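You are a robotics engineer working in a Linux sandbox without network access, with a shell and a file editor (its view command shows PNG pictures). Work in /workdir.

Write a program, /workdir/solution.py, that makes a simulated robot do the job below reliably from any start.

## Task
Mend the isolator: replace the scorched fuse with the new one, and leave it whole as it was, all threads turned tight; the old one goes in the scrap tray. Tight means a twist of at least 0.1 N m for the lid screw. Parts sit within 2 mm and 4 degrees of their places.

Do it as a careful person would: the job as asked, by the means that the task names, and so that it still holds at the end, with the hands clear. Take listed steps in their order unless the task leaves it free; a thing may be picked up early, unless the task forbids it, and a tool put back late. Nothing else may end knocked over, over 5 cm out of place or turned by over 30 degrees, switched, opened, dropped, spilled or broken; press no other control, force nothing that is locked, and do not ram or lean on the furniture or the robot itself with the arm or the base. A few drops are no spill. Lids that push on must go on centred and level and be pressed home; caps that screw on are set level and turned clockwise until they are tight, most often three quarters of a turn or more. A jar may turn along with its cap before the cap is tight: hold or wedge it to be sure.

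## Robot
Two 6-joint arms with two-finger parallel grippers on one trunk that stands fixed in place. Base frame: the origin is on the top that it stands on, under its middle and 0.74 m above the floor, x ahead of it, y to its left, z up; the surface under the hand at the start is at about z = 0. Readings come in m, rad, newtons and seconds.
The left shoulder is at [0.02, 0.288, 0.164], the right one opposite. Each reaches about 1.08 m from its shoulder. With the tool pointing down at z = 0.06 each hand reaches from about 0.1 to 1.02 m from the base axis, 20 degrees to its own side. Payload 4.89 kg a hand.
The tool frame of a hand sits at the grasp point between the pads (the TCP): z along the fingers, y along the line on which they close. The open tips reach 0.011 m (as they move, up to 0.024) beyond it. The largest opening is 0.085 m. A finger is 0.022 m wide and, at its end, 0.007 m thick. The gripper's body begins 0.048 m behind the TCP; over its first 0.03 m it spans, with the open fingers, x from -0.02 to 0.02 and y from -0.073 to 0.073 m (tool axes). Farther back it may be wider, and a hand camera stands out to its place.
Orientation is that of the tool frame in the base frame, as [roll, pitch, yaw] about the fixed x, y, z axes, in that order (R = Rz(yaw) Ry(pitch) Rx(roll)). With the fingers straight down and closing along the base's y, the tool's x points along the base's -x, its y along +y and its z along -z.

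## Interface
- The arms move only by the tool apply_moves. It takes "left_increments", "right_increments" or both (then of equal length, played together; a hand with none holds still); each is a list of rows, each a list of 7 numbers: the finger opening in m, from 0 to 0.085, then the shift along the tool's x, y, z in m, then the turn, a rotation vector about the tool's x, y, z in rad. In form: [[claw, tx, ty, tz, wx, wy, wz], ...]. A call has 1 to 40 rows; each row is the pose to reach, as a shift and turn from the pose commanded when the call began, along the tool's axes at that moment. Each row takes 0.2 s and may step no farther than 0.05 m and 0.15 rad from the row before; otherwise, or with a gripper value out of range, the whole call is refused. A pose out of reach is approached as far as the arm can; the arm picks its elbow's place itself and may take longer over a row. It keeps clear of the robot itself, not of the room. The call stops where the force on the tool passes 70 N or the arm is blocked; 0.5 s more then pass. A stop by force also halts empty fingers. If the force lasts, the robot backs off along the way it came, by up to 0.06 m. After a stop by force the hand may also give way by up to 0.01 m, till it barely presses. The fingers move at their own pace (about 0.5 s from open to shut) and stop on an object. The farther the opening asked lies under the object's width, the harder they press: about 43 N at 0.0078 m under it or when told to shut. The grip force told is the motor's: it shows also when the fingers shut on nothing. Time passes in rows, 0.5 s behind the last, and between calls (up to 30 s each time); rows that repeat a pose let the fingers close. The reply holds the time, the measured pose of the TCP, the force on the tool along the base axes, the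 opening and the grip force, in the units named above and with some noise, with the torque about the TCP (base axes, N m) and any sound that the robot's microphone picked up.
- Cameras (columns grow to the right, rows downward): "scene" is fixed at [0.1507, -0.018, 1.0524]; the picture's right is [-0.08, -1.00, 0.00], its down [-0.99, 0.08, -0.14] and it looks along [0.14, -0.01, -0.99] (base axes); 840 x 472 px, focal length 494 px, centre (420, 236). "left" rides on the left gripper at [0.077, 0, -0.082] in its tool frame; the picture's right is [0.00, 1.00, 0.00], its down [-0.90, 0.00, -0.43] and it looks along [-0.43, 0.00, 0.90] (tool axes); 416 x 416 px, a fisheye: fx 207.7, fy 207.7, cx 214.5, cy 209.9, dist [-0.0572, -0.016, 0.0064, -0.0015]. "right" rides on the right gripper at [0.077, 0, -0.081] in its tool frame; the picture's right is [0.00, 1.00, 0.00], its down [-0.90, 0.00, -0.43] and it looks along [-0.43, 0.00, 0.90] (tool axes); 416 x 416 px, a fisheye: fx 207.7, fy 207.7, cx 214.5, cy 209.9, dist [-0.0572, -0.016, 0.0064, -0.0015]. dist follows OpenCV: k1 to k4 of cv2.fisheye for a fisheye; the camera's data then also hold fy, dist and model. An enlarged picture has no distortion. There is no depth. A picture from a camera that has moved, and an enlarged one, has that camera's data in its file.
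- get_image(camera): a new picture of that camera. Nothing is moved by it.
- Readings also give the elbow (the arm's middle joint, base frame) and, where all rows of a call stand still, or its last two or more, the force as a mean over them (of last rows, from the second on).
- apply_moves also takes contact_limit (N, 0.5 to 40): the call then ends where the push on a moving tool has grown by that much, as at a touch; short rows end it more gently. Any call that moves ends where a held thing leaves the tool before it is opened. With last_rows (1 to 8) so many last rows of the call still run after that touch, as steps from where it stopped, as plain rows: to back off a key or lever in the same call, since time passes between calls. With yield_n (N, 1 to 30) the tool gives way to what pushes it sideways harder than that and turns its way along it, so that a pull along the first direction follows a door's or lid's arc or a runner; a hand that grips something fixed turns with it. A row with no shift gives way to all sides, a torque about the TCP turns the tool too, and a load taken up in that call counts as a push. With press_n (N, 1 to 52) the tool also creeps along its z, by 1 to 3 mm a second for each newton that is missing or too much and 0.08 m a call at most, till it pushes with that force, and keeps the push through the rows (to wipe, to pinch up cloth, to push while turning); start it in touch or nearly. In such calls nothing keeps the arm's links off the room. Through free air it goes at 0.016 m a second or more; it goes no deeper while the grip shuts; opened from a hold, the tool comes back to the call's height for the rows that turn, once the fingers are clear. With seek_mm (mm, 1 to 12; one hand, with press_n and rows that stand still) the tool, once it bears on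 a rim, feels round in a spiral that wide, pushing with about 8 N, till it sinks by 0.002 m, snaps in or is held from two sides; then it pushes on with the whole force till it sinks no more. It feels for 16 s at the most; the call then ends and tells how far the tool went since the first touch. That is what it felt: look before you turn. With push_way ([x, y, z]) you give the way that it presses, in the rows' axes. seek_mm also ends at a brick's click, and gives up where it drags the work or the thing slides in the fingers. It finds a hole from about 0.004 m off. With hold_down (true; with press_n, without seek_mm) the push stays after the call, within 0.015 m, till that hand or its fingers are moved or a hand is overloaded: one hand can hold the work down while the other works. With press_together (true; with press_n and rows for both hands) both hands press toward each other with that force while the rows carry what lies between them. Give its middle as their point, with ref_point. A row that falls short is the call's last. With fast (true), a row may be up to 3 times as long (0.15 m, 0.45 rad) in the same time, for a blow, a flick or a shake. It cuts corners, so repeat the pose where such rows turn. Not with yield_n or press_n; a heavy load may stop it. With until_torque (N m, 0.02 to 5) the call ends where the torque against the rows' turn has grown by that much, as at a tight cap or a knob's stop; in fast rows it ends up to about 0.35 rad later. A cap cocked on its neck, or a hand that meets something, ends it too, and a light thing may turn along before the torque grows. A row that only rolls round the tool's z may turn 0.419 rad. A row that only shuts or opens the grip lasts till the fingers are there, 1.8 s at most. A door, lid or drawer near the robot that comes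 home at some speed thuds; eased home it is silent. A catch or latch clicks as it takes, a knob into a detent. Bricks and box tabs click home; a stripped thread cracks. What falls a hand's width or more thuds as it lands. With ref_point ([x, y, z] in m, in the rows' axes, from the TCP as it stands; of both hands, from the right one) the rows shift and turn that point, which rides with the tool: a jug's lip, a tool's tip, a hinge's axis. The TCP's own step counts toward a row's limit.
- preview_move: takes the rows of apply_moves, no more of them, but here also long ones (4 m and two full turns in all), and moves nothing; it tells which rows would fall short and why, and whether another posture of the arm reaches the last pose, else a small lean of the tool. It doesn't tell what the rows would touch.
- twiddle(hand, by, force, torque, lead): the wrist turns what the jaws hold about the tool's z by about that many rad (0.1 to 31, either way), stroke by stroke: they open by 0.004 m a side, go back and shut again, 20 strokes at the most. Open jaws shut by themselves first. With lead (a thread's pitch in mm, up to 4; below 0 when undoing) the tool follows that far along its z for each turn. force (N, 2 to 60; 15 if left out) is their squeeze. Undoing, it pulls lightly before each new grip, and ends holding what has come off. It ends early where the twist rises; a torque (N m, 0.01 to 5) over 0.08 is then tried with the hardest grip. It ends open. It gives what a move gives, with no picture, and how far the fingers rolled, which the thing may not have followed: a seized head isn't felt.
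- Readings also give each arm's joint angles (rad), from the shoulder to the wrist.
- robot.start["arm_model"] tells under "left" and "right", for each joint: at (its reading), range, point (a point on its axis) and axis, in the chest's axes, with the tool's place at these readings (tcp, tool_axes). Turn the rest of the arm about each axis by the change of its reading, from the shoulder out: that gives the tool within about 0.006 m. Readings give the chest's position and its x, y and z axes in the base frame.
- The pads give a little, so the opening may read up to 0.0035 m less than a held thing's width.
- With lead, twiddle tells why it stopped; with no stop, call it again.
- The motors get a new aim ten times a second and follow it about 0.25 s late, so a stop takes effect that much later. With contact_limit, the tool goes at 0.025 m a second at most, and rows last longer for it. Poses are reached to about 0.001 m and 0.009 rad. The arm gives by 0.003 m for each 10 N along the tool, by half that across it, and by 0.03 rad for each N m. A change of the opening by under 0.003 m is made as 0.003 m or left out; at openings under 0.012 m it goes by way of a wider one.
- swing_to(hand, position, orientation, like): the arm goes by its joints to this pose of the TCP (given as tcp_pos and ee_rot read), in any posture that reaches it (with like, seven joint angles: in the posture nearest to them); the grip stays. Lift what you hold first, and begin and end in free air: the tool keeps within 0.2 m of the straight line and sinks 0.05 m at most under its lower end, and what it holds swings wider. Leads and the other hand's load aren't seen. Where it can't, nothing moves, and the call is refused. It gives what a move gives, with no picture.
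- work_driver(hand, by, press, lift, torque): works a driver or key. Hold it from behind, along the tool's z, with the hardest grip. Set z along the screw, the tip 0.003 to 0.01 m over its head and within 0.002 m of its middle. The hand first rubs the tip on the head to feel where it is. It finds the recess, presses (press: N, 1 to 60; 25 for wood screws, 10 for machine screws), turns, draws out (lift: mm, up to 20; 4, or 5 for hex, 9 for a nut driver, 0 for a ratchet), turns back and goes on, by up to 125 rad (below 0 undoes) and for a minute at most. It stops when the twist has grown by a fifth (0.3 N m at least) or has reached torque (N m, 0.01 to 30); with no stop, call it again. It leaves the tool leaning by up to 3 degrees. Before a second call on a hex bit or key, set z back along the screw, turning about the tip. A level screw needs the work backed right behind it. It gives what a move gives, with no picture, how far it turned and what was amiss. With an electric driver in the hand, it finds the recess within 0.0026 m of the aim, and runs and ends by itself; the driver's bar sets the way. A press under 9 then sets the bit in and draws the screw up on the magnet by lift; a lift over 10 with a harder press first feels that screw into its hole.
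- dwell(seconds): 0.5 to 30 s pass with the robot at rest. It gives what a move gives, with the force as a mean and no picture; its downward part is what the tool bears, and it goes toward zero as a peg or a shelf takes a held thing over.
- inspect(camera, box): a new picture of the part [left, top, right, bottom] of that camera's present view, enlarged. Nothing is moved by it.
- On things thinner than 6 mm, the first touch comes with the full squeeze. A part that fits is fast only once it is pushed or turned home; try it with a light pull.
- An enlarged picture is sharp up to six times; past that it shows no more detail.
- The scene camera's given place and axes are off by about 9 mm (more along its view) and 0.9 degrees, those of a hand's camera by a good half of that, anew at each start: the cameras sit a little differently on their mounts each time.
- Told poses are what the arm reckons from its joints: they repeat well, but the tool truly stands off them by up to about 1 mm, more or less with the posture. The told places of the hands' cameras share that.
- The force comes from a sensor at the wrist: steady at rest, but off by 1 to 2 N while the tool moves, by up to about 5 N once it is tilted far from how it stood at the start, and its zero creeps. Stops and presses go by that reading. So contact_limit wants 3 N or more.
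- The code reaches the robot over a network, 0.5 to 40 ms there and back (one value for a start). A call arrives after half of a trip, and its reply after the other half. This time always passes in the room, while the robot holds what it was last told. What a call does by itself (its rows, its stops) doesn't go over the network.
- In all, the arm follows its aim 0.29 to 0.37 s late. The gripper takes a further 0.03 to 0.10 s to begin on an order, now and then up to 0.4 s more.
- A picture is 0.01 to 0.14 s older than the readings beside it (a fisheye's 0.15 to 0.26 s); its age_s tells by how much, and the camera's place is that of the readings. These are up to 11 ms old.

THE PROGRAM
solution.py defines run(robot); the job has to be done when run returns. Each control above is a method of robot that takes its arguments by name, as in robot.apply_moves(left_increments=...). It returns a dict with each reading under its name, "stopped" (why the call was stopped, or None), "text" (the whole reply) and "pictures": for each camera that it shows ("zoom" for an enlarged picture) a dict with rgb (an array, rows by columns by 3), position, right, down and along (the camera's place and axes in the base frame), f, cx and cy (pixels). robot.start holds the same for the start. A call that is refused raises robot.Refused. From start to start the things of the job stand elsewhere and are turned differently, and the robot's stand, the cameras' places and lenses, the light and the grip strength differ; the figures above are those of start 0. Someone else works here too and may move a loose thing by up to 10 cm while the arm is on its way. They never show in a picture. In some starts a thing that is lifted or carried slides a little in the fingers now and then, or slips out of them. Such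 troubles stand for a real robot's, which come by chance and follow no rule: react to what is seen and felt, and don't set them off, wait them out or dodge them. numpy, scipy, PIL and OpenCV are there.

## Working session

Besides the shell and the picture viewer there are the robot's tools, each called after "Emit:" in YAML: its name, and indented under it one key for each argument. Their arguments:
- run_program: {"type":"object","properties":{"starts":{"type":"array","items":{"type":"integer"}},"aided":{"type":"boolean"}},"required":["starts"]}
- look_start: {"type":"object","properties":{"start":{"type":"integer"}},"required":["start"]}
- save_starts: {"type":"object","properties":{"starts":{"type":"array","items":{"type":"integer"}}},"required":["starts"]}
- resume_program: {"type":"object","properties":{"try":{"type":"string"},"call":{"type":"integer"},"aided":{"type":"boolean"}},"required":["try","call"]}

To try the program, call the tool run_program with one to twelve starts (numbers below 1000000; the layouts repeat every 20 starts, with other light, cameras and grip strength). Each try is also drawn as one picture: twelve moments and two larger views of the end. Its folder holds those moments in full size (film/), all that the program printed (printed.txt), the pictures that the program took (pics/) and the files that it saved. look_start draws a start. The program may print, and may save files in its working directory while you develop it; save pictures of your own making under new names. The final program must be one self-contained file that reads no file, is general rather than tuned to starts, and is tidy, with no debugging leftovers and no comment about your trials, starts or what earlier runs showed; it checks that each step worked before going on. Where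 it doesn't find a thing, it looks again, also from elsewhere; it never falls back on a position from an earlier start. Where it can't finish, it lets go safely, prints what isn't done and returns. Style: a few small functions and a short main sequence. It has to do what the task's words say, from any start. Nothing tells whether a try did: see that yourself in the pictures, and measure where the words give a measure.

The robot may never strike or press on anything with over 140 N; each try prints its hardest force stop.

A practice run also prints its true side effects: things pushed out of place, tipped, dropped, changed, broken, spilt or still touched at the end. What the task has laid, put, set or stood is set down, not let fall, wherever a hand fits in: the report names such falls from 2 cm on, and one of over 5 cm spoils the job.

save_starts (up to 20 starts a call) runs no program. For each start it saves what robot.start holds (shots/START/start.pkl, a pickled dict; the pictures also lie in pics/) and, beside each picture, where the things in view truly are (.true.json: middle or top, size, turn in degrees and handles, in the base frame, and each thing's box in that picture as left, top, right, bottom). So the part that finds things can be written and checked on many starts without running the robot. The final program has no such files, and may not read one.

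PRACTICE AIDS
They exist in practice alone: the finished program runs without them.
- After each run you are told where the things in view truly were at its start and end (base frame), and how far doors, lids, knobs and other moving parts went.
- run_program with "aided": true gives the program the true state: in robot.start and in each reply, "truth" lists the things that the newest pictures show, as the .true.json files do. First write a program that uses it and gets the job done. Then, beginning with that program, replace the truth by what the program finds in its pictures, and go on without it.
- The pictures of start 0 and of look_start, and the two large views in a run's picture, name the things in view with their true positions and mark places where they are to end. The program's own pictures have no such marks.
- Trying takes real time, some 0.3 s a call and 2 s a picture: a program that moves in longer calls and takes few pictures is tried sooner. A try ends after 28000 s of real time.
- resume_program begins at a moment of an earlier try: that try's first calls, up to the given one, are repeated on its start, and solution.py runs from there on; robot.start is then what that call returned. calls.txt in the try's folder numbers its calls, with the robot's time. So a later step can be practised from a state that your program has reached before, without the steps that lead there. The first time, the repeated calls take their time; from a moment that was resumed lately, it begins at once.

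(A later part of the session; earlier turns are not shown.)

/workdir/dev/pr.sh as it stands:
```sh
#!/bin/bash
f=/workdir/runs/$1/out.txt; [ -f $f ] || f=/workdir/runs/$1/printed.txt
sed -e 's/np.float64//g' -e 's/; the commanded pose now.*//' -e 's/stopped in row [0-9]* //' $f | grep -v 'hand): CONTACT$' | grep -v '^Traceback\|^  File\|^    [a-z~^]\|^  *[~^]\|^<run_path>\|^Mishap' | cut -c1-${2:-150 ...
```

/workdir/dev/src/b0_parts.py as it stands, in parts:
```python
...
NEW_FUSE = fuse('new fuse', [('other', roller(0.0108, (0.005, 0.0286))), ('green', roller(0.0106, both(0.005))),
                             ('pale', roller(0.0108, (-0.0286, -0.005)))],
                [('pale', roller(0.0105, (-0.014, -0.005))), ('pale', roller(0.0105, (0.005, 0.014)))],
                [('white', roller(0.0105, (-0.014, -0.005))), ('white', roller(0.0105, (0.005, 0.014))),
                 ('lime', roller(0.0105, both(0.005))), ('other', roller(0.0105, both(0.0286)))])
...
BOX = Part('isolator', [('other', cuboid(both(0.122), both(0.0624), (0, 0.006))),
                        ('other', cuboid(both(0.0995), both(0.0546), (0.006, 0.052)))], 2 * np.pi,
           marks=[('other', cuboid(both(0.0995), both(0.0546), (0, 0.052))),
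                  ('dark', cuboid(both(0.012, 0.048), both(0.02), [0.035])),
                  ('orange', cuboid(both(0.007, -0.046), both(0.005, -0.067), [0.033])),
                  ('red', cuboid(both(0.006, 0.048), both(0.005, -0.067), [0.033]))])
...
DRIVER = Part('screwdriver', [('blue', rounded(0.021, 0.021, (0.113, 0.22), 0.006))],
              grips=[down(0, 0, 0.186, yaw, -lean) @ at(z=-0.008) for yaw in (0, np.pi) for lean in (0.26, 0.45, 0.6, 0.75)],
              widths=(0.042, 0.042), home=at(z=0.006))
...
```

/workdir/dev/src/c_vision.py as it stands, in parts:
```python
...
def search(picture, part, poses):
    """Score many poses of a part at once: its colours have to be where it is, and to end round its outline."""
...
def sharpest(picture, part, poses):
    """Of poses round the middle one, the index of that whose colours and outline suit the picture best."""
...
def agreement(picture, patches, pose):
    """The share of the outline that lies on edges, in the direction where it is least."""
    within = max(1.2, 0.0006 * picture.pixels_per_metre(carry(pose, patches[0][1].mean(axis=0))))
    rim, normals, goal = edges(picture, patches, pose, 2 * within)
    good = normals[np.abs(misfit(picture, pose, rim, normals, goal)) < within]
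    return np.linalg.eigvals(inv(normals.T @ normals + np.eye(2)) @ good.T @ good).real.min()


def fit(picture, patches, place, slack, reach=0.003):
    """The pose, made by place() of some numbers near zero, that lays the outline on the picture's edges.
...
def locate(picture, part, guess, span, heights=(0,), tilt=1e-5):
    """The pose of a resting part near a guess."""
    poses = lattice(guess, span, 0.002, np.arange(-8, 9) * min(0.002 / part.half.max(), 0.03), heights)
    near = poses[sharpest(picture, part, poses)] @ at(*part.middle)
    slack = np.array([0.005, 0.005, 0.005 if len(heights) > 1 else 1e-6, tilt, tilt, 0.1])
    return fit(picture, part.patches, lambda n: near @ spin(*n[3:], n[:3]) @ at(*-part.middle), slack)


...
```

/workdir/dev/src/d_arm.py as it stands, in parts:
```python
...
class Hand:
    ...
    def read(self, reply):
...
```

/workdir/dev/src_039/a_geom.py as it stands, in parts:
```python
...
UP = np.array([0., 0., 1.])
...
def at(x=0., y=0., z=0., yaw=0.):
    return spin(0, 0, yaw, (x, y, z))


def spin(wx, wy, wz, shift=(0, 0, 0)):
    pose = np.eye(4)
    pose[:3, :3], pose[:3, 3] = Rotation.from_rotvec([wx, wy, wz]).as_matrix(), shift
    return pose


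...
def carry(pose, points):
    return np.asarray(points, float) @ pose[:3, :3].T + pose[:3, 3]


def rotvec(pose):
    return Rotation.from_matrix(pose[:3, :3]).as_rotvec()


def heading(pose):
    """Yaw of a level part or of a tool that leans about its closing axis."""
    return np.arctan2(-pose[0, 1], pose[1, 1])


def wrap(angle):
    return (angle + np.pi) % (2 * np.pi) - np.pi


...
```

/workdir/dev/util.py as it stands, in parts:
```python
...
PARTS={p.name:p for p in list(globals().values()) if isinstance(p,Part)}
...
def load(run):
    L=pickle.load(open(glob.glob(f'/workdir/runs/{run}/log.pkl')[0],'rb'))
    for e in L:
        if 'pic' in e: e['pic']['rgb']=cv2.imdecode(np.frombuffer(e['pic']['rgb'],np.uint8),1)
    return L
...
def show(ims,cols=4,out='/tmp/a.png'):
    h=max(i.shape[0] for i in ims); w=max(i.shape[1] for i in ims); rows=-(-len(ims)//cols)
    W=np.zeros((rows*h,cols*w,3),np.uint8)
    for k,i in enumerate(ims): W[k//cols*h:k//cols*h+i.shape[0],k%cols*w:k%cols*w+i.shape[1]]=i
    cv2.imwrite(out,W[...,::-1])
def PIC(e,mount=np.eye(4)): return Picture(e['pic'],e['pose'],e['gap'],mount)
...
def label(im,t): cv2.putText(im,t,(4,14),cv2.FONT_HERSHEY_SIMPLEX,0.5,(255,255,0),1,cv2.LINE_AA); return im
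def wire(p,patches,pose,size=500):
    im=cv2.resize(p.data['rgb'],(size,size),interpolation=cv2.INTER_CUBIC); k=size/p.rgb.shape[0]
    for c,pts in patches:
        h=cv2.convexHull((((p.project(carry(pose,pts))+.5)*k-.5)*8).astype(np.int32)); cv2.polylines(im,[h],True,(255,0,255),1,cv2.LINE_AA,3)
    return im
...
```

View /tmp/a.png

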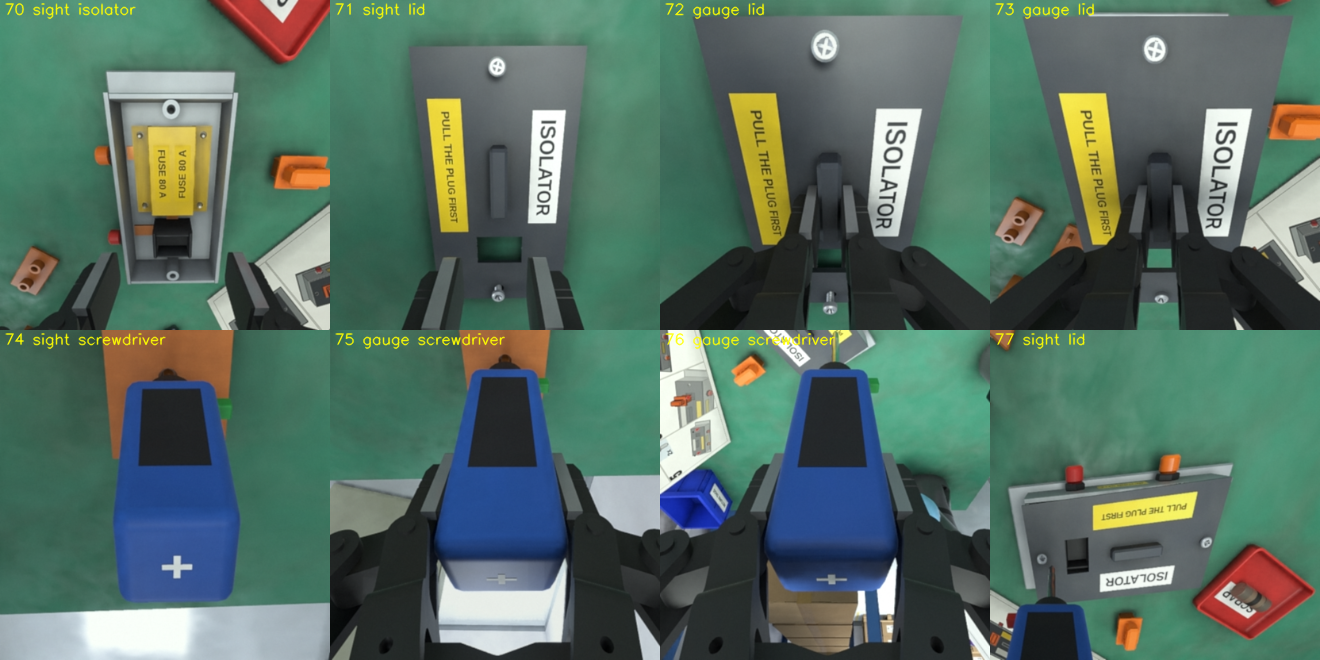

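```bash
cd /workdir/dev; cat > g4.py <<'EOF'
exec(open('util.py').read())
for r in sorted(glob.glob('/workdir/runs/040_*')+glob.glob('/workdir/runs/037_*')):
    r=r.split('/')[-1]; L=load(r); box=None; out=[]
    for e in L:
        if not e['tag'].startswith(sys.argv[1]): continue
        if e.get('kind')=='sight' and e['part']=='isolator':
            box=locate(PIC(e,e['mount']),BOX,e['guess'],0.012)
        if e.get('kind')=='gauge' and e['part']==sys.argv[2]:
            p=PIC(e,e['mount']); g=e['guess']; part=PARTS[e['part']]
            c=g@at(*part.middle)
            s=fit(p,part.patches,lambda n:c@spin(*n[3:],n[:3])@at(*-part.middle),np.array([.002,.002,.002,.02,.02,.05]))
            d=inv(g)@s
            out.append(f'{(carry(d,part.middle)-part.middle).round(4)*1e3} {np.degrees(rotvec(d)).round(1)} {agreement(p,part.patches,g):.2f}>{agreement(p,part.patches,s):.2f}')
            last=(g,s,e)
    if out and box is not None:
        g,s,e=last; w=lambda a:round(float(np.degrees(wrap(2*a)/2)),1)
        print(r[:3],r[9:].ljust(2),' | '.join(out[:2]),'| assumed-box',w(heading(g)-heading(box)),'seen-box',w(heading(s)-heading(box)))
EOF
python3 g4.py 'put the lid' lid
```

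```text
037 1  [-0.3  0.2  0.6] [-0.  -0.1 -0.1] 0.94>0.98 | [ 0.3 -0.2  0. ] [-0.1  0.  -0.2] 0.78>0.98 | assumed-box -0.1 seen-box -0.3
037 11 [-0.8  0.1  1.1] [ 0.2 -0.  -0. ] 0.29>0.91 | [-0.4 -0.2 -0.1] [ 0.2 -0.  -0.1] 0.74>0.95 | assumed-box -0.2 seen-box -0.3
037 17 [-0.4 -0.4  0.6] [-0.   0.2 -0.1] 0.44>0.87 | [0.6 0.  0.3] [0.1 0.2 0. ] 0.41>0.96 | assumed-box -0.2 seen-box -0.2
037 18 [ 1.  -0.7  0.4] [ 0.   0.1 -0. ] 0.29>0.63 | [-0.1  0.5 -0.1] [-0.1  0.1  0. ] 0.78>0.96 | assumed-box -0.3 seen-box -0.2
037 19 [-0.6 -0.1  0.7] [0.  0.2 0.3] 0.30>0.98 | [-0.  -0.3  0.2] [-0.1  0.2  0.1] 0.95>0.96 | assumed-box 0.0 seen-box 0.1
037 2  [-0.6  0.6  0.6] [ 0.2 -0.2  0.2] 0.35>0.54 | [-0.4  0.1  0.4] [-0.  -0.2  0.2] 0.56>0.95 | assumed-box -0.0 seen-box 0.2
037 3  [-1.  -0.4  1.4] [-0.   0.1 -0.1] 0.00>0.98 | [-0.3  0.4 -0.1] [-0.1  0.1 -0.1] 0.62>0.97 | assumed-box -0.2 seen-box -0.3
037 6  [0.1 0.3 1.2] [-0.1  0.  -0. ] 0.24>0.96 | [-0.1  0.2 -0.4] [ 0.1  0.  -0.1] 0.95>0.95 | assumed-box -0.1 seen-box -0.1
040 1  [-0.1 -0.2  0.9] [-0.2  0.1 -0.1] 0.84>0.98 | [0.  0.5 0.2] [-0.1 -0.  -0.2] 0.96>0.98 | assumed-box 0.1 seen-box -0.1
040 12 [-0.4  0.1  1.3] [ 0.1 -0.  -0.1] 0.53>0.94 | [ 0.1 -0.   0.1] [ 0.2 -0.  -0.1] 0.95>0.96 | assumed-box -0.4 seen-box -0.5
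040 14 [-0.2 -0.1  1.4] [-0.   0.2  0. ] 0.13>0.72 | [ 0.1  0.2 -0.4] [ 0.1  0.2 -0. ] 0.88>0.96 | assumed-box 0.0 seen-box 0.0
040 15 [-0.1  0.1  0.5] [ 0.3 -0.   0. ] 0.71>0.72 | [0.2 0.2 0. ] [0.1 0.1 0.2] 0.84>0.96 | assumed-box -0.1 seen-box 0.1
040 16 [ 1.  -0.5  0.4] [-0.  -0.1 -0.1] 0.21>0.65 | [ 0.3 -0.4 -0. ] [-0.1 -0.  -0.2] 0.72>0.94 | assumed-box 0.4 seen-box 0.2
040 17 [-0.5  0.2  0.7] [-0.1  0.4  0.2] 0.39>0.70 | [0.2 0.3 0.2] [-0.2  0.5  0.1] 0.86>0.96 | assumed-box -0.2 seen-box -0.1
040 19 [-0.3 -0.5  0.7] [-0.2  0.1 -0.4] 0.47>0.68 | [ 0.3 -0.5 -0.2] [ 0.   0.1 -0.2] 0.72>0.97 | assumed-box -0.0 seen-box -0.2
040 5  [-0.3 -0.3  0.7] [ 0.2 -0.6  0.1] 0.67>0.80 | [0.1 0.1 0.5] [ 0.2 -0.4  0.1] 0.96>0.96 | assumed-box -0.1 seen-box -0.0
040 7  [ 0.  -0.   0.8] [-0.3 -0.1  0. ] 0.74>0.96 | [ 0.1 -0.3 -0.2] [-0.1 -0.1  0. ] 0.93>0.93 | assumed-box 0.2 seen-box 0.2
040 8  [0.1 0.1 0.8] [-0.4 -0.  -0. ] 0.68>0.84 | [ 0.3  0.1 -0.2] [-0.3 -0.  -0.1] 0.74>0.94 | assumed-box 0.0 seen-box -0.0
040 9  [-0.6 -0.3  0.3] [-0.2 -0.2  0. ] 0.19>0.94 | [ 0.1  0.3 -0.2] [-0.1 -0.2 -0. ] 0.94>0.97 | assumed-box -0.0 seen-box -0.0
```

```bash
cd /workdir/runs; cat > /workdir/dev/st.py <<'EOF'
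import glob,re,sys
for step in sys.argv[2:]:
  print('##',step)
  for f in sorted(glob.glob(f'/workdir/runs/{sys.argv[1]}/out.txt')):
    t=open(f).read(); m=re.search(r'== '+step+r'.*?(?=\n== )',t,re.S)
    if not m: continue
    out=[]
    for l in m.group(0).split('\n'):
        k=l.split()[0] if l.split() else ''
        if k in('settled','touched','pressed','pushed'):
            v=[float(x) for x in re.findall(r'-?\d+\.\d*',l)]
            out.append(k[:2]+' '+' '.join(f'{x:.1f}' for x in v[:(2 if k=='settled' else 6 if k=='touched' else 3)]))
        if 'mishap' in l: out.append('MISHAP')
    print(f.split('/')[3].replace('start',''),' | '.join(out[-4:] if 'MISHAP' not in out else out[-6:]))
EOF
python3 /workdir/dev/st.py '03[1-7]*' 'put the lid'; python3 /workdir/dev/st.py '040*' 'put the guard' 'press the plug' 'press the new'
```

```text
## put the lid
031_10 to 0.3 0.1 0.0 1.0 -0.5 -0.3 | se 0.8 0.2 | to -0.4 0.3 1.4 -0.2 -0.2 -0.8 | pr -0.3 0.7 -0.1
031_11 se 0.2 0.2 | to 0.1 -0.2 2.1 1.0 0.3 -1.2 | pr -0.1 0.3 -0.0
031_12 se 0.3 1.0 | to -0.3 -0.2 0.7 0.1 0.3 -0.9 | pr -0.0 -0.1 0.0
031_13 se 0.2 0.1 | to 0.1 -0.3 -0.0 -0.1 -0.5 0.8 | pr 0.0 0.2 -0.2
031_15 se -0.0 -0.3 | to 0.5 0.1 2.1 1.1 0.7 -0.7 | pr 0.6 0.9 -0.3
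031_16 se -0.5 0.0 | to 0.4 0.7 1.0 0.4 0.5 -0.7 | pr 1.1 1.1 -0.2
031_3 se 0.1 -0.5 | to -0.1 0.4 0.3 1.2 -0.3 -3.7 | pr 0.4 0.2 -1.7
031_9 se 0.4 -0.1 | to -0.5 0.5 4.4 0.7 0.7 -4.9 | pr 0.0 0.7 -0.2
037_1 se 0.5 0.1 | to 0.6 0.4 2.7 -0.1 -0.2 -1.0 | pr 0.4 0.5 0.0
037_11 se 0.1 0.3 | to -0.1 -0.6 0.2 1.3 0.3 -0.4 | pr 0.1 -0.3 0.2
037_17 MISHAP | MISHAP | MISHAP | MISHAP | MISHAP
037_18 se 0.7 0.3 | to -0.4 0.2 0.9 0.0 0.3 -1.0 | pr 0.1 0.9 0.1
037_19 se 0.3 -0.3 | to 0.3 -0.2 1.3 0.1 -0.4 -1.1 | pr 0.3 -0.1 0.2
037_2 se 0.3 -0.2 | to -0.0 0.2 0.2 0.9 0.4 0.6 | pr 0.3 0.6 0.1
037_3 se -0.7 0.1 | to 0.7 0.4 1.3 -0.1 -0.1 -1.5 | pr 0.9 0.7 -0.5
037_6 se 0.1 0.3 | to -0.2 0.5 1.4 0.0 0.5 -1.2 | pr 0.4 0.4 0.1
## put the guard
040_1 se 0.3 0.1 | to -0.6 -0.3 5.3 -0.4 0.4 -0.4 | pr 0.0 -0.0 0.3
040_12 se 0.1 0.1 | to 0.8 0.7 0.7 -0.1 0.1 1.2 | pr 0.8 0.8 0.4
040_14 se 0.0 -0.1 | to 0.3 0.5 0.5 -0.8 0.3 1.8 | pr 0.4 0.7 0.3
040_15 se 0.4 0.2 | to 0.2 0.1 0.1 0.2 0.2 1.1 | pr 0.5 0.6 0.0
040_16 se -0.2 -0.7 | to 0.0 0.1 0.1 -0.2 0.5 1.1 | pr 0.4 0.2 0.1
040_17 se 0.2 0.4 | to -0.3 -0.3 0.7 -0.3 -0.5 -0.3 | pr -0.0 0.3 0.6
040_19 se 0.0 0.2 | to 0.6 0.0 5.7 0.7 1.2 0.2 | pr 0.4 0.3 0.1
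040_5 se 0.3 -0.5 | to 0.2 0.6 0.3 0.5 -0.2 1.1 | pr 0.3 0.5 -0.2
040_7 se -0.1 -0.1 | to -0.2 -0.1 0.4 0.3 0.1 0.9 | pr 0.4 -0.0 0.1
040_8 se -0.4 0.1 | to 0.9 -0.1 0.7 0.3 0.2 2.2 | pr 0.7 0.1 0.6
040_9 MISHAP | se -0.0 -0.0 | to -0.0 0.3 -0.0 0.0 -0.1 1.0 | se -0.3 -0.7 | to -0.1 0.4 0.2 0.3 0.2 1.5 | pr 0.4 0.7 -0.2
## press the plug
040_1 pr -0.3 -0.1 1.4 | pu -0.3 -0.1 1.2 | pu -0.3 -0.2 1.0 | pu -0.3 -0.4 -0.1
040_12 to -0.0 -0.0 1.4 -0.2 -0.2 0.4 | pr -0.1 -0.1 1.3 | pu 0.0 -0.0 1.1 | pu -0.2 -0.2 0.2
040_14 pr -0.2 0.9 1.4 | pu 0.1 0.9 1.3 | pu 0.2 0.8 1.2 | pu -0.2 0.3 0.1
040_15 se -0.1 0.5 | to -0.6 0.2 1.7 0.4 0.8 0.5 | pr -0.5 0.2 1.6 | pu -0.9 0.2 0.4
040_16 pr 0.5 0.3 1.2 | pu 0.5 0.4 1.1 | pu 0.6 0.6 1.0 | pu 0.2 0.4 -0.2
040_17 pr 0.1 0.3 0.1 | pu 0.2 0.7 0.0 | pu -0.0 0.4 -0.1 | pu -0.3 0.2 -1.0
040_19 to 0.2 0.1 1.5 -0.7 0.2 1.2 | pr 0.3 0.4 1.4 | pu 0.3 0.5 1.3 | pu -0.1 0.4 0.1
040_7 se 0.3 0.1 | to 0.2 0.1 -0.2 0.6 -0.3 0.6 | se 0.0 -0.0 | to 0.3 -0.5 1.6 1.5 -0.2 1.2 | pr 0.6 -0.4 1.4 | pu 0.5 -0.7 0.3
040_8 to 0.2 -0.6 16.6 0.1 -0.5 0.8 | pr 0.3 -0.8 10.7 | pu 1.0 -0.5 1.3 | pu 0.9 -1.2 0.4
040_9 to 0.2 0.4 1.3 -0.2 -0.5 0.8 | pr 0.2 0.4 1.1 | pu 0.2 0.5 0.9 | pu -0.1 0.6 -0.0
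## press the new
040_1 to 0.3 0.6 0.5 0.3 0.0 0.6 | MISHAP | se -0.8 0.1 | to -0.1 0.7 6.7 1.6 0.3 -1.2 | pr 0.3 0.6 5.5 | pu 0.3 0.8 -0.5
040_12 se -0.2 -0.6 | to -0.3 -0.4 0.1 0.5 0.0 1.7 | se 0.5 -0.2 | to 0.1 0.1 7.5 0.1 1.0 -0.7 | pr -0.0 0.6 6.8 | pu 0.4 0.7 -0.2
040_14 to 0.2 0.8 8.8 -0.9 2.0 0.0 | pr 0.2 1.0 8.6 | pu 0.1 1.6 0.4 | pu 0.2 1.7 -2.2
040_15 se -0.5 -0.2 | to 0.2 0.6 7.2 1.0 0.7 -2.7 | pr 0.1 0.7 6.7 | pu 0.2 0.8 -0.2
040_16 se -0.8 -0.6 | to -0.6 -0.3 10.9 0.4 0.0 -0.2 | pr 0.4 -0.1 7.8 | pu 0.5 0.5 0.0
040_17 se -0.2 -0.1 | to -0.3 0.0 7.7 0.1 -0.5 -0.8 | pr -0.3 0.4 7.0 | pu -0.3 1.0 -0.3
040_19 se 0.5 0.0 | to -0.5 0.4 7.6 0.6 0.8 -0.8 | pr -0.2 0.6 6.9 | pu -0.3 0.6 -0.2
040_5 se -0.2 0.0 | to -0.3 0.2 7.5 -0.3 -0.8 -0.5 | pr -0.0 0.3 6.8 | pu -0.3 0.3 -0.8
040_7 se 0.9 0.3 | to 0.3 -0.0 7.6 1.1 -0.9 -2.0 | pr 0.4 0.0 6.4 | pu 0.5 0.0 -0.2
040_8 se -0.0 0.3 | to -0.2 0.5 0.6 -0.1 0.1 1.5 | se 0.3 -0.0 | to 0.4 0.5 7.3 0.6 0.7 0.0 | pr 0.6 0.5 6.8 | pu 1.4 0.8 -0.3
040_9 se -0.1 -0.1 | to 0.1 0.5 7.3 0.4 0.6 -0.1 | pr 0.1 0.8 6.5 | pu 0.2 1.0 -0.3
```

```bash
cd /workdir/dev; ./pr.sh 040_start4 200 | sed -n '1,8p'; cat plan.py | head -60; cat plan2.py | head -30; for s in 1 7 8; do ./pr.sh 040_start$s 170 | sed -n '/press the new/,/put the guard/p' | grep -v 'bias\|settled\|touched\|pressed\|pushed'; done
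```

```text
== find the things 0 0
   spot lid (array([ 0.1776, -0.1686,  0.046 ]), (-103.00000000000004)) 0.8163600842859147
   spot screwdriver in its block (array([ 0.203, -0.51 ,  0.   ]), (95.49999999999999)) 0.8758360145623044
   cal [ 0.1234 -0.2409 -0.269 ] [ 2.3825 -0.1836  2.0037] 0.2517771060239937
   spot screwdriver in its block (array([ 0.201, -0.51 ,  0.   ]), (95.49999999999999)) 0.8704098508519549
   spot scrap tray (array([0.319, 0.081, 0.   ]), (91.99999999999999)) 0.9624999761581421
   spot new fuse (array([ 0.3725, -0.2808,  0.    ]), (144.5)) 0.9083830260840015
== pull the plug 25 47
exec(open('util.py').read())
import json
class R: pass
def layout(s):
    T={}
    for f in glob.glob(f'/workdir/shots/{s}/**/*.true.json',recursive=True):
        d=json.load(open(f))
        for t in (d if isinstance(d,list) else d.get('things',[])): T[t['name']]=t
    for r in glob.glob(f'/workdir/runs/*_start{s}/log.pkl'):
        for e in pickle.load(open(r,'rb'))[:10]:
            for t in e.get('truth') or []: T.setdefault(t['name'],t)
    r=R(); r.start=pickle.load(open(f'/workdir/shots/{s}/start.pkl','rb')); b=Bench(r); b.left.pose=REST['left']
    note(b,LID,tpose(T['isolator lid'],0.046))
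    if 'tool block' in T: note(b,DOCK,tpose(T['tool block']))
    note(b,NEW_FUSE,tpose(T['new fuse'])); note(b,TRAY,tpose(T['scrap tray']))
    lf=tpose(T['leaflet']); b.from_tall=np.float32(np.maximum(box_distance(GRID.reshape(-1,3),lf,np.array([.213,.1,1])),0).reshape(GRID.shape[:2]))
    return b,T
if __name__=='__main__':
  for s in range(20):
    b,T=layout(s); out=[]
    for part in (PLUG,DRIVER,LID,GUARD,OLD_FUSE,NEW_FUSE):
        if part not in b.where: out.append('?'); continue
        pl=b.where[part]
        try:
            g=best_grip(b,part,pl); c=min(b.clearance(b.right,q,[part]) for q in (pl@g,pl@g@at(z=-.11),raised(pl@g,.08)))
            out.append(f"{part.name[:4]} {c*1e3:3.0f} L{np.arcsin((at(yaw=-heading(g))@g)[0,2])*-1:.2f} w{part.width(g)*1e3:.0f}".replace('L-0.00','').replace('L0.00','').replace('k0.0','').replace('k-0.0',''))
        except Failed as e: out.append(part.name+' FAIL')
        if part in b.fitted: b.fitted.discard(part); del b.where[part]
    print(s,' | '.join(out))
__name__='x'; exec(open('plan.py').read())
def why(b,hand,pose,ignore):
    shape=arm_shape(hand.side,pose)
    if shape is None: return 'reach'
    tool=np.c_[carry(pose,GRIPPER[:,:3]),GRIPPER[:,3]]; balls=np.vstack([tool,shape[2]]); c,r=balls[:,:3],balls[:,3]
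    g={'table':c[:,2],'post':box_distance(c,*POST),'tall':np.maximum(b.on_map(b.from_tall,c-np.outer(c[:,2],LEAFLET_LEAN),1.),c[:,2]-0.27)}
    g.update({p.name[:6]:box_distance(c,pl@at(*p.middle),p.half) for p,pl in b.where.items() if p not in ignore})
    g={k:((v-r).min(),(v-r).argmin()) for k,v in g.items()}; g['self']=(between(tool,shape[2][:5])-.025,0); g['joint']=(shape[3],0); other=b.left if hand is b.right else b.right; g['other']=(between(balls,np.vstack([np.c_[carry(other.pose, GRIPPER[:, :3]), GRIPPER[:, 3]], arm_shape(other.side, other.pose)[2]])),0)
    k=min(g,key=lambda k:g[k][0]); return f'{k}{g[k][1]}:{g[k][0]*1e3:.0f}'
for s in (2,7,12,15,16):
    b,T=layout(s)
    for p in (PLUG,LID,GUARD,OLD_FUSE): b.fitted.discard(p); del b.where[p]
    pl=b.where[NEW_FUSE]; print(s,'fuse',pl[:2,3],T['new fuse']['yaw'],'driver',b.where[DRIVER][:2,3],'box',b.where[BOX][:2,3],T['isolator lid']['yaw'],'leaflet',T['leaflet']['centre'][:2])
    print('   ',[why(b,b.right,pl@g,[NEW_FUSE]) for g in NEW_FUSE.grips])
== press the new fuse in 188 322
   sight isolator [-0.185   0.1467] [0.03 0.9  0.84]
   sight new fuse [0.2506 0.727 ] [0.05 1.   0.75]
grasp        [198 t338] r p[ 0.4508 -0.2323  0.0218] F[-0.1 -0.3  0.7] M[ 0.05  0.   -0.01] gap 0.058
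   gauge new fuse [0.7  0.67 0.66] [-0.2  0.5  0. ] [1.2 0.3 6.9]
   sight isolator [0.2107 0.3768] [-0.06  0.95  0.88]
   sight new fuse [-0.2274  2.3062] [-0.02  0.83  0.92]
grasp        [221 t378] r p[0.4491 0.1323 0.0269] F[ 0.2 -0.2  0.6] M[0.02 0.   0.  ] gap 0.0
!! pinch new fuse 0.0005 0.036
   sight new fuse [0. 0.] [-1.72  0.1   0.  ]
   spot new fuse (array([0.383 , 0.0535, 0.    ]), (86.0)) 0.7889691421157556
   sight new fuse [0.8982 0.5165] [4.07 0.67 0.87]
   sight new fuse [-0.2288  0.6007] [0.32 0.73 0.85]
   sight new fuse [ 0.362  -0.7513] [-0.31  0.67  0.88]
!! mishap 235 402 the new fuse could not be gripped
   sight isolator [-0.3805 -0.4189] [-0.01  0.9   0.85]
   sight new fuse [-0.2094  0.5766] [0.25 0.73 0.86]
grasp        [245 t421] r p[0.3845 0.0545 0.0266] F[ 0.  -0.2  0.7] M[ 0.03 -0.01 -0.02] gap 0.0216
   gauge new fuse [0.28 0.24 0.09] [ 0.9 -1.2  0.1] [11.3 -5.   6.9]
   [258 t442] heard: snap
== put the guard back 260 446
== press the new fuse in 217 359
   sight isolator [-1.2356  0.5908] [0.03 0.77 0.88]
   sight new fuse [1.1244 0.9463] [2.84 1.   0.87]
grasp        [227 t377] r p[ 0.421  -0.4521  0.026 ] F[ 0.  -1.5  2.9] M[ 0.3   0.07 -0.07] gap 0.0
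!! pinch new fuse 0.0 0.0711
   sight new fuse [10. 12.] [13.75  0.1   0.  ]
   spot new fuse (array([ 0.7267, -0.7517,  0.    ]), (135.0)) 0.6599147324607483
   sight new fuse [  8.0947 -16.799 ] [-18.19   0.54   0.03]
   spot new fuse (array([ 0.7604, -0.7532,  0.    ]), (176.5)) 0.5110152002704308
   spot new fuse (array([ 0.4948, -0.3977,  0.    ]), (36.0)) 0.8657074509700395
   sight new fuse [1.8817 0.8628] [2.11 0.98 0.95]
grasp        [249 t415] r p[ 0.5021 -0.3927  0.029 ] F[-0.3 -0.2  1.4] M[ 0.04 -0.11  0.04] gap 0.0219
   gauge new fuse [0.86 0.89 0.66] [-0.5  1.   0.3] [-3.3  2.6 -3.7]
!! choose 0.01 [ 0.2998 -0.1272  0.145 ]
   sight isolator [0.0295 0.0584] [-0.02  0.77  0.9 ]
   sight new fuse [-2.5901  2.8285] [-0.04  0.84  0.95]
grasp        [272 t453] r p[0.4673 0.0132 0.0265] F[ 0.2 -0.1 -0.2] M[0.02 0.01 0.03] gap 0.0216
   gauge new fuse [0.22 0.45 0.47] [-5.   3.4 -4.7] [-5.   3.4 -4.8]
   gauge new fuse [0.05 0.14 0.23] [ 3.3 -0.7 -0. ] [  3.4   6.9 -16.3]
hold touch   [309 t521] l p[ 0.4104 -0.1552  0.0776] F[ 1.1 -0.2  1.6] M[ 0.07  0.   -0.05] gap 0.0
    [0.2649 0.1665 2.792 ]
   gauge new fuse [0.2  0.31 0.78] [ -2.5  -2.4 -12.1] [  6.5 -11.2  12.6]
   sight isolator [ 0.3257 -0.0982] [-0.02  0.75  0.9 ]
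   sight new fuse [-1.1356 -1.4804] [-1.19  0.84  0.94]
grasp        [335 t567] r p[0.4691 0.0092 0.0265] F[ 0.1  0.  -0.1] M[0.02 0.01 0.03] gap 0.0216
   gauge new fuse [0.29 0.34 0.13] [-3.   1.5 -3.8] [ 12.5 -12.6   6.4]
   [348 t588] heard: snap
== put the guard back 350 591
== press the new fuse in 206 363
!! choose 0.01 [ 0.1738 -0.1727  0.145 ]
   sight isolator [ 0.1804 -0.1677] [0.   0.79 0.87]
   sight new fuse [ 0.2717 -0.2405] [-0.26  0.81  0.83]
grasp        [216 t379] r p[ 0.3463 -0.1239  0.0272] F[-0.8 -0.1  1.7] M[-0.01 -0.1   0.01] gap 0.0212
   [222 t386] heard: thud
!! DROP new fuse carry 2 -0.0103
!! mishap 223 388 something slipped out of the fingers
   fallen new fuse 0.04 0.63 [ 0.319  -0.1288  0.0012] [60.2699  6.7371]
      T [('new fuse', [0.32, -0.131, 0.011], 61.0, 0, None), ('fuse rest', [0.4, -0.355, 0.009], -87.0, 0, None)]
grasp        [240 t424] r p[ 0.3216 -0.1312  0.0279] F[-0.6  0.1  0.8] M[-0.04 -0.1   0.01] gap 0.0
!! pinch new fuse 0.0006 0.036
   fallen new fuse 0.04 0.14 [ 0.334  -0.0549  0.0288] [60.5563 19.4461]
      T [('new fuse', [0.348, -0.036, 0.011], 63.0, 23, None), ('fuse rest', [0.4, -0.355, 0.009], -87.0, 0, None)]
   fallen new fuse 0.12 0.41 [ 0.3504 -0.0328  0.0028] [58.7904 10.0616]
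      T [('yellow fuse ', [0.231, 0.049, 0.007], 174.0, 0, None), ('new fuse', [0.348, -0.036, 0.011], 63.0, 23, None), ('scorched fus', [0.37, 0.085, 0.015], -178.0, 0, 
   fallen new fuse 0.04 0.65 [ 0.3475 -0.0328  0.0018] [61.4626  4.8378]
      T [('yellow fuse ', [0.231, 0.049, 0.007], 174.0, 0, None), ('new fuse', [0.348, -0.036, 0.011], 63.0, 23, None), ('fuse rest', [0.4, -0.355, 0.009], -87.0, 0, None
grasp        [270 t496] r p[ 0.3477 -0.0353  0.0286] F[-0.6  0.   1.4] M[-0.01 -0.1   0.01] gap 0.0216
   gauge new fuse [0.01 0.75 0.74] [2.3 0.9 4.2] [2.3 0.9 4.2]
   sight isolator [-0.1058 -0.0818] [-0.03  0.84  0.87]
   sight new fuse [1.4382 0.18  ] [0.04 0.82 0.87]
grasp        [292 t532] r p[ 0.3306 -0.0695  0.0272] F[-0.5  0.2  0.9] M[-0.04 -0.07  0.03] gap 0.0216
   gauge new fuse [0.4  0.48 0.31] [-5.9  5.5 -3.2] [ -2.4   3.7 -10.4]
   [305 t552] heard: snap
== put the guard back 307 556
```

```bash
cd /workdir/dev; cat > /tmp/g.py <<'EOF'
exec(open('util.py').read())
ims=[]
for r in ('040_start7','040_start8','040_start5'):
  L=load(r)
  for i,e in enumerate(L):
    if e.get('kind')=='gauge' and e['part']=='new fuse' and len(ims)<18:
        p=PIC(e,e['mount']); t=[t for t in e['truth'] if t['name']=='new fuse']
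        d=(inv(e['guess'])@np.r_[t[0]['centre'],1])[:3]-[0,0,0.011] if t else None
        ims.append(label(wire(p,NEW_FUSE.patches,e['guess'],260),f"{r[9:]}:{i} {np.round(d*1e3,0) if t else ''}"))
show(ims,6)
EOF
python3 /tmp/g.py
```

```text
(no output)
```

View /tmp/a.png

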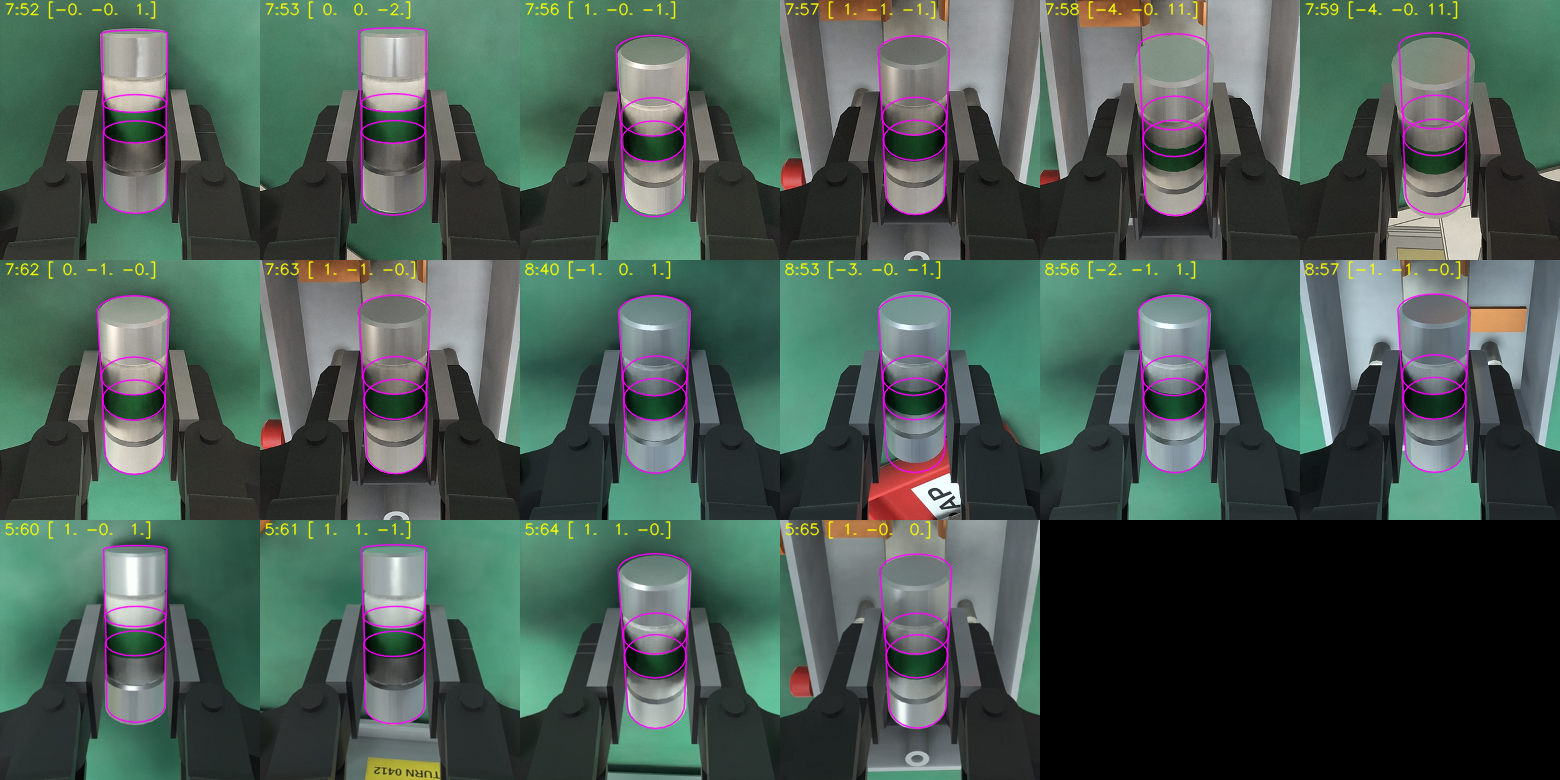

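```bash
cd /workdir/dev; cat > g5.py <<'EOF'
exec(open('util.py').read())
NAMES={'plug':'orange service plug','lid':'isolator lid','guard':'yellow fuse','new fuse':'new fuse','scorched fuse':'scorched fuse','screwdriver':'electric cross screwdriver'}
OFF={'lid':0.013,'screwdriver':0.153}
S=[]
for r in sorted(glob.glob('/workdir/runs/0[34]*')):
    r=r.split('/')[-1]
    try: L=load(r)
    except Exception: continue
    for i,e in enumerate(L):
        if e.get('kind')=='gauge' and e.get('truth'):
            t=[t for t in e['truth'] if t['name'].startswith(NAMES[e['part']]) and 'shaft' not in t['name']]
            if not t: continue
            part=PARTS[e['part']]; mid=UP*OFF[e['part']] if e['part'] in OFF else part.middle
            d=e['pose'][:3,:3].T@(np.array(t[0]['centre'])-carry(e['guess'],mid))*1e3
            S.append((r,i,e,d))
            if norm(d)>3.6: print(r,i,e['tag'][:14],e['part'],d.round(0),'tilt',t[0].get('tilt'),'guess tilt',round(np.degrees(np.arccos(min(1,e['guess'][2,2])))),'lean',round(np.degrees(np.arccos(-e['pose'][2,2]))))
print(len(S)); pickle.dump(S,open('/tmp/gauges.pkl','wb'))
EOF
python3 g5.py
```

```text
030_start7 15 undo the lid s screwdriver [1. 0. 4.] tilt 1 guess tilt 0 lean 15
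030_start8 45 put the guard  guard [ 1. -0.  7.] tilt 0 guess tilt 0 lean 0
031_start12 15 undo the lid s screwdriver [1. 0. 5.] tilt 1 guess tilt 0 lean 15
031_start12 70 tighten the li screwdriver [ 1. -1.  7.] tilt 1 guess tilt 0 lean 15
031_start14 17 undo the lid s screwdriver [-0. -0. -4.] tilt 1 guess tilt 0 lean 24
037_start11 43 put the scorch scorched fuse [0. 1. 6.] tilt 22 guess tilt 0 lean 0
037_start17 41 press the new  new fuse [-5. -1.  9.] tilt 3 guess tilt 0 lean 17
037_start17 58 put the guard  guard [0. 0. 6.] tilt 0 guess tilt 0 lean 0
037_start18 42 press the new  new fuse [ 1. -1. -6.] tilt 0 guess tilt 0 lean 0
037_start2 17 undo the screw screwdriver [-2. -1.  5.] tilt 2 guess tilt 0 lean 17
040_start1 73 tighten the li screwdriver [-1. -0. -3.] tilt 1 guess tilt 0 lean 24
040_start12 12 pull the plug plug [0. 0. 8.] tilt 0 guess tilt 0 lean 0
040_start15 70 tighten the li screwdriver [ 1. -1.  4.] tilt 1 guess tilt 0 lean 15
040_start16 17 undo the screw screwdriver [ 0. -0. -5.] tilt 3 guess tilt 0 lean 23
040_start5 111 tighten the li screwdriver [1. 0. 6.] tilt 1 guess tilt 0 lean 15
040_start7 29 undo the screw screwdriver [2. 0. 3.] tilt 0 guess tilt 0 lean 14
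040_start7 58 press the new  new fuse [  5.  -0. -10.] tilt 15 guess tilt 0 lean 5
040_start7 59 press the new  new fuse [  5.  -0. -11.] tilt 15 guess tilt 0 lean 5
040_start8 25 undo the screw screwdriver [ 1. -1.  7.] tilt 0 guess tilt 0 lean 14
040_start8 78 tighten the li screwdriver [-4. -1. -2.] tilt 2 guess tilt 0 lean 13
1069
```

```bash
cd /workdir/dev; cat > g6.py <<'EOF'
exec(open('util.py').read())
from multiprocessing import Pool
S=pickle.load(open('/tmp/gauges.pkl','rb'))
def one(a):
    k,dz=a; r,i,e,d=S[k]; part=PARTS[e['part']]; picture=PIC(e,e['mount']); tool=e['pose']; true=e['guess']
    kept=at(*(-dz*tool[:3,2]))@true; pads=tool@at(z=0.008)
    def slid(pose,x,z,turn): return pads@spin(0,turn,0,(x,0,z))@inv(pads)@pose
    steps=np.arange(-6,7)
    poses=np.array([slid(kept,0.0015*x,0.002*z,0.03*t) for x in steps for z in steps for t in steps])
    line_=np.array([slid(kept,0,0.001*z,0) for z in np.arange(-12,13)])
    full=lambda start:fit(picture,part.patches,lambda n:slid(start,*n),np.array([0.001,0.001,0.01]))
    stiff=lambda start:fit(picture,part.patches,lambda n:slid(start,*n),np.array([0.0001,0.002,0.002]))
    P=[kept,full(kept),full(poses[sharpest(picture,part,poses)]),stiff(kept),stiff(line_[sharpest(picture,part,line_)])]
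    sc=[agreement(picture,part.patches,p) for p in P]
    ref=[0,0,0] if part is DRIVER else part.middle
    return k,dz,sc,[tool[:3,:3].T@(carry(p,ref)-carry(true,ref))*1e3 for p in P]
jobs=[]; rng=np.random.default_rng(0)
for name in ('plug','lid','guard','new fuse','scorched fuse','screwdriver'):
    ks=[k for k,(r,i,e,d) in enumerate(S) if e['part']==name and norm(d)<2.6 and r[:3] in('037','040','032','031') and (k and S[k-1][0]==r and S[k-1][2]['part']==name and S[k-1][1]>=i-3)]
    jobs+=[(k,dz) for k in rng.permutation(ks)[:45] for dz in (0,0.007)]
with Pool(2) as p: R=p.map(one,jobs)
pickle.dump([(S[k][2]['part'],S[k][0],S[k][1],dz,sc,er) for k,dz,sc,er in R],open('/tmp/g6.pkl','wb'))
EOF
cat > g7.py <<'EOF'
import pickle,numpy as np
R=pickle.load(open('/tmp/g6.pkl','rb'))
for h in ([0,.2,.25,9,9],[0,9,9,.1,.12],[0,9,9,.2,.2],[0,.3,.35,.1,.12],[0,.4,.45,.1,.12],[0,.4,.45,.15,.15]):
  print(h)
  for dz in (0,0.007):
    out=[]
    for name in ('plug','lid','guard','new fuse','scorched fuse','screwdriver'):
        E=np.array([er[np.argmax(np.array(sc)-h)] for n,_,_,d,sc,er in R if n==name and d==dz])
        out.append(f"{name[:7]} n{len(E)} x>1.5:{(abs(E[:,0])>1.5).sum()} z>2.5:{(abs(E[:,2])>2.5).sum()}")
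    print('  ',dz,' | '.join(out))
EOF
export OMP_NUM_THREADS=1 OPENBLAS_NUM_THREADS=1; time python3 g6.py; python3 g7.py
```

```text
[0, 0.2, 0.25, 9, 9]
   0 plug n45 x>1.5:1 z>2.5:0 | lid n45 x>1.5:1 z>2.5:0 | guard n45 x>1.5:0 z>2.5:1 | new fus n45 x>1.5:6 z>2.5:4 | scorche n29 x>1.5:3 z>2.5:3 | screwdr n45 x>1.5:1 z>2.5:0
   0.007 plug n45 x>1.5:1 z>2.5:1 | lid n45 x>1.5:1 z>2.5:0 | guard n45 x>1.5:0 z>2.5:1 | new fus n45 x>1.5:15 z>2.5:8 | scorche n29 x>1.5:5 z>2.5:6 | screwdr n45 x>1.5:9 z>2.5:8
[0, 9, 9, 0.1, 0.12]
   0 plug n45 x>1.5:1 z>2.5:1 | lid n45 x>1.5:0 z>2.5:0 | guard n45 x>1.5:0 z>2.5:1 | new fus n45 x>1.5:3 z>2.5:1 | scorche n29 x>1.5:2 z>2.5:1 | screwdr n45 x>1.5:1 z>2.5:0
   0.007 plug n45 x>1.5:1 z>2.5:1 | lid n45 x>1.5:0 z>2.5:1 | guard n45 x>1.5:0 z>2.5:1 | new fus n45 x>1.5:6 z>2.5:4 | scorche n29 x>1.5:1 z>2.5:0 | screwdr n45 x>1.5:0 z>2.5:1
[0, 9, 9, 0.2, 0.2]
   0 plug n45 x>1.5:1 z>2.5:1 | lid n45 x>1.5:0 z>2.5:0 | guard n45 x>1.5:0 z>2.5:1 | new fus n45 x>1.5:3 z>2.5:2 | scorche n29 x>1.5:2 z>2.5:1 | screwdr n45 x>1.5:1 z>2.5:0
   0.007 plug n45 x>1.5:1 z>2.5:1 | lid n45 x>1.5:0 z>2.5:1 | guard n45 x>1.5:0 z>2.5:1 | new fus n45 x>1.5:5 z>2.5:4 | scorche n29 x>1.5:1 z>2.5:0 | screwdr n45 x>1.5:0 z>2.5:1
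[0, 0.3, 0.35, 0.1, 0.12]
   0 plug n45 x>1.5:1 z>2.5:1 | lid n45 x>1.5:1 z>2.5:0 | guard n45 x>1.5:0 z>2.5:1 | new fus n45 x>1.5:3 z>2.5:1 | scorche n29 x>1.5:2 z>2.5:1 | screwdr n45 x>1.5:1 z>2.5:0
   0.007 plug n45 x>1.5:1 z>2.5:1 | lid n45 x>1.5:1 z>2.5:0 | guard n45 x>1.5:0 z>2.5:1 | new fus n45 x>1.5:6 z>2.5:5 | scorche n29 x>1.5:1 z>2.5:0 | screwdr n45 x>1.5:0 z>2.5:1
[0, 0.4, 0.45, 0.1, 0.12]
   0 plug n45 x>1.5:1 z>2.5:1 | lid n45 x>1.5:1 z>2.5:0 | guard n45 x>1.5:0 z>2.5:1 | new fus n45 x>1.5:3 z>2.5:1 | scorche n29 x>1.5:2 z>2.5:1 | screwdr n45 x>1.5:1 z>2.5:0
   0.007 plug n45 x>1.5:1 z>2.5:1 | lid n45 x>1.5:1 z>2.5:0 | guard n45 x>1.5:0 z>2.5:1 | new fus n45 x>1.5:6 z>2.5:4 | scorche n29 x>1.5:1 z>2.5:0 | screwdr n45 x>1.5:0 z>2.5:1
[0, 0.4, 0.45, 0.15, 0.15]
   0 plug n45 x>1.5:1 z>2.5:1 | lid n45 x>1.5:1 z>2.5:0 | guard n45 x>1.5:0 z>2.5:1 | new fus n45 x>1.5:3 z>2.5:2 | scorche n29 x>1.5:2 z>2.5:1 | screwdr n45 x>1.5:1 z>2.5:0
   0.007 plug n45 x>1.5:1 z>2.5:1 | lid n45 x>1.5:1 z>2.5:0 | guard n45 x>1.5:0 z>2.5:1 | new fus n45 x>1.5:5 z>2.5:4 | scorche n29 x>1.5:1 z>2.5:0 | screwdr n45 x>1.5:0 z>2.5:1
real	0m44.214s
user	1m22.686s
sys	0m3.436s
```

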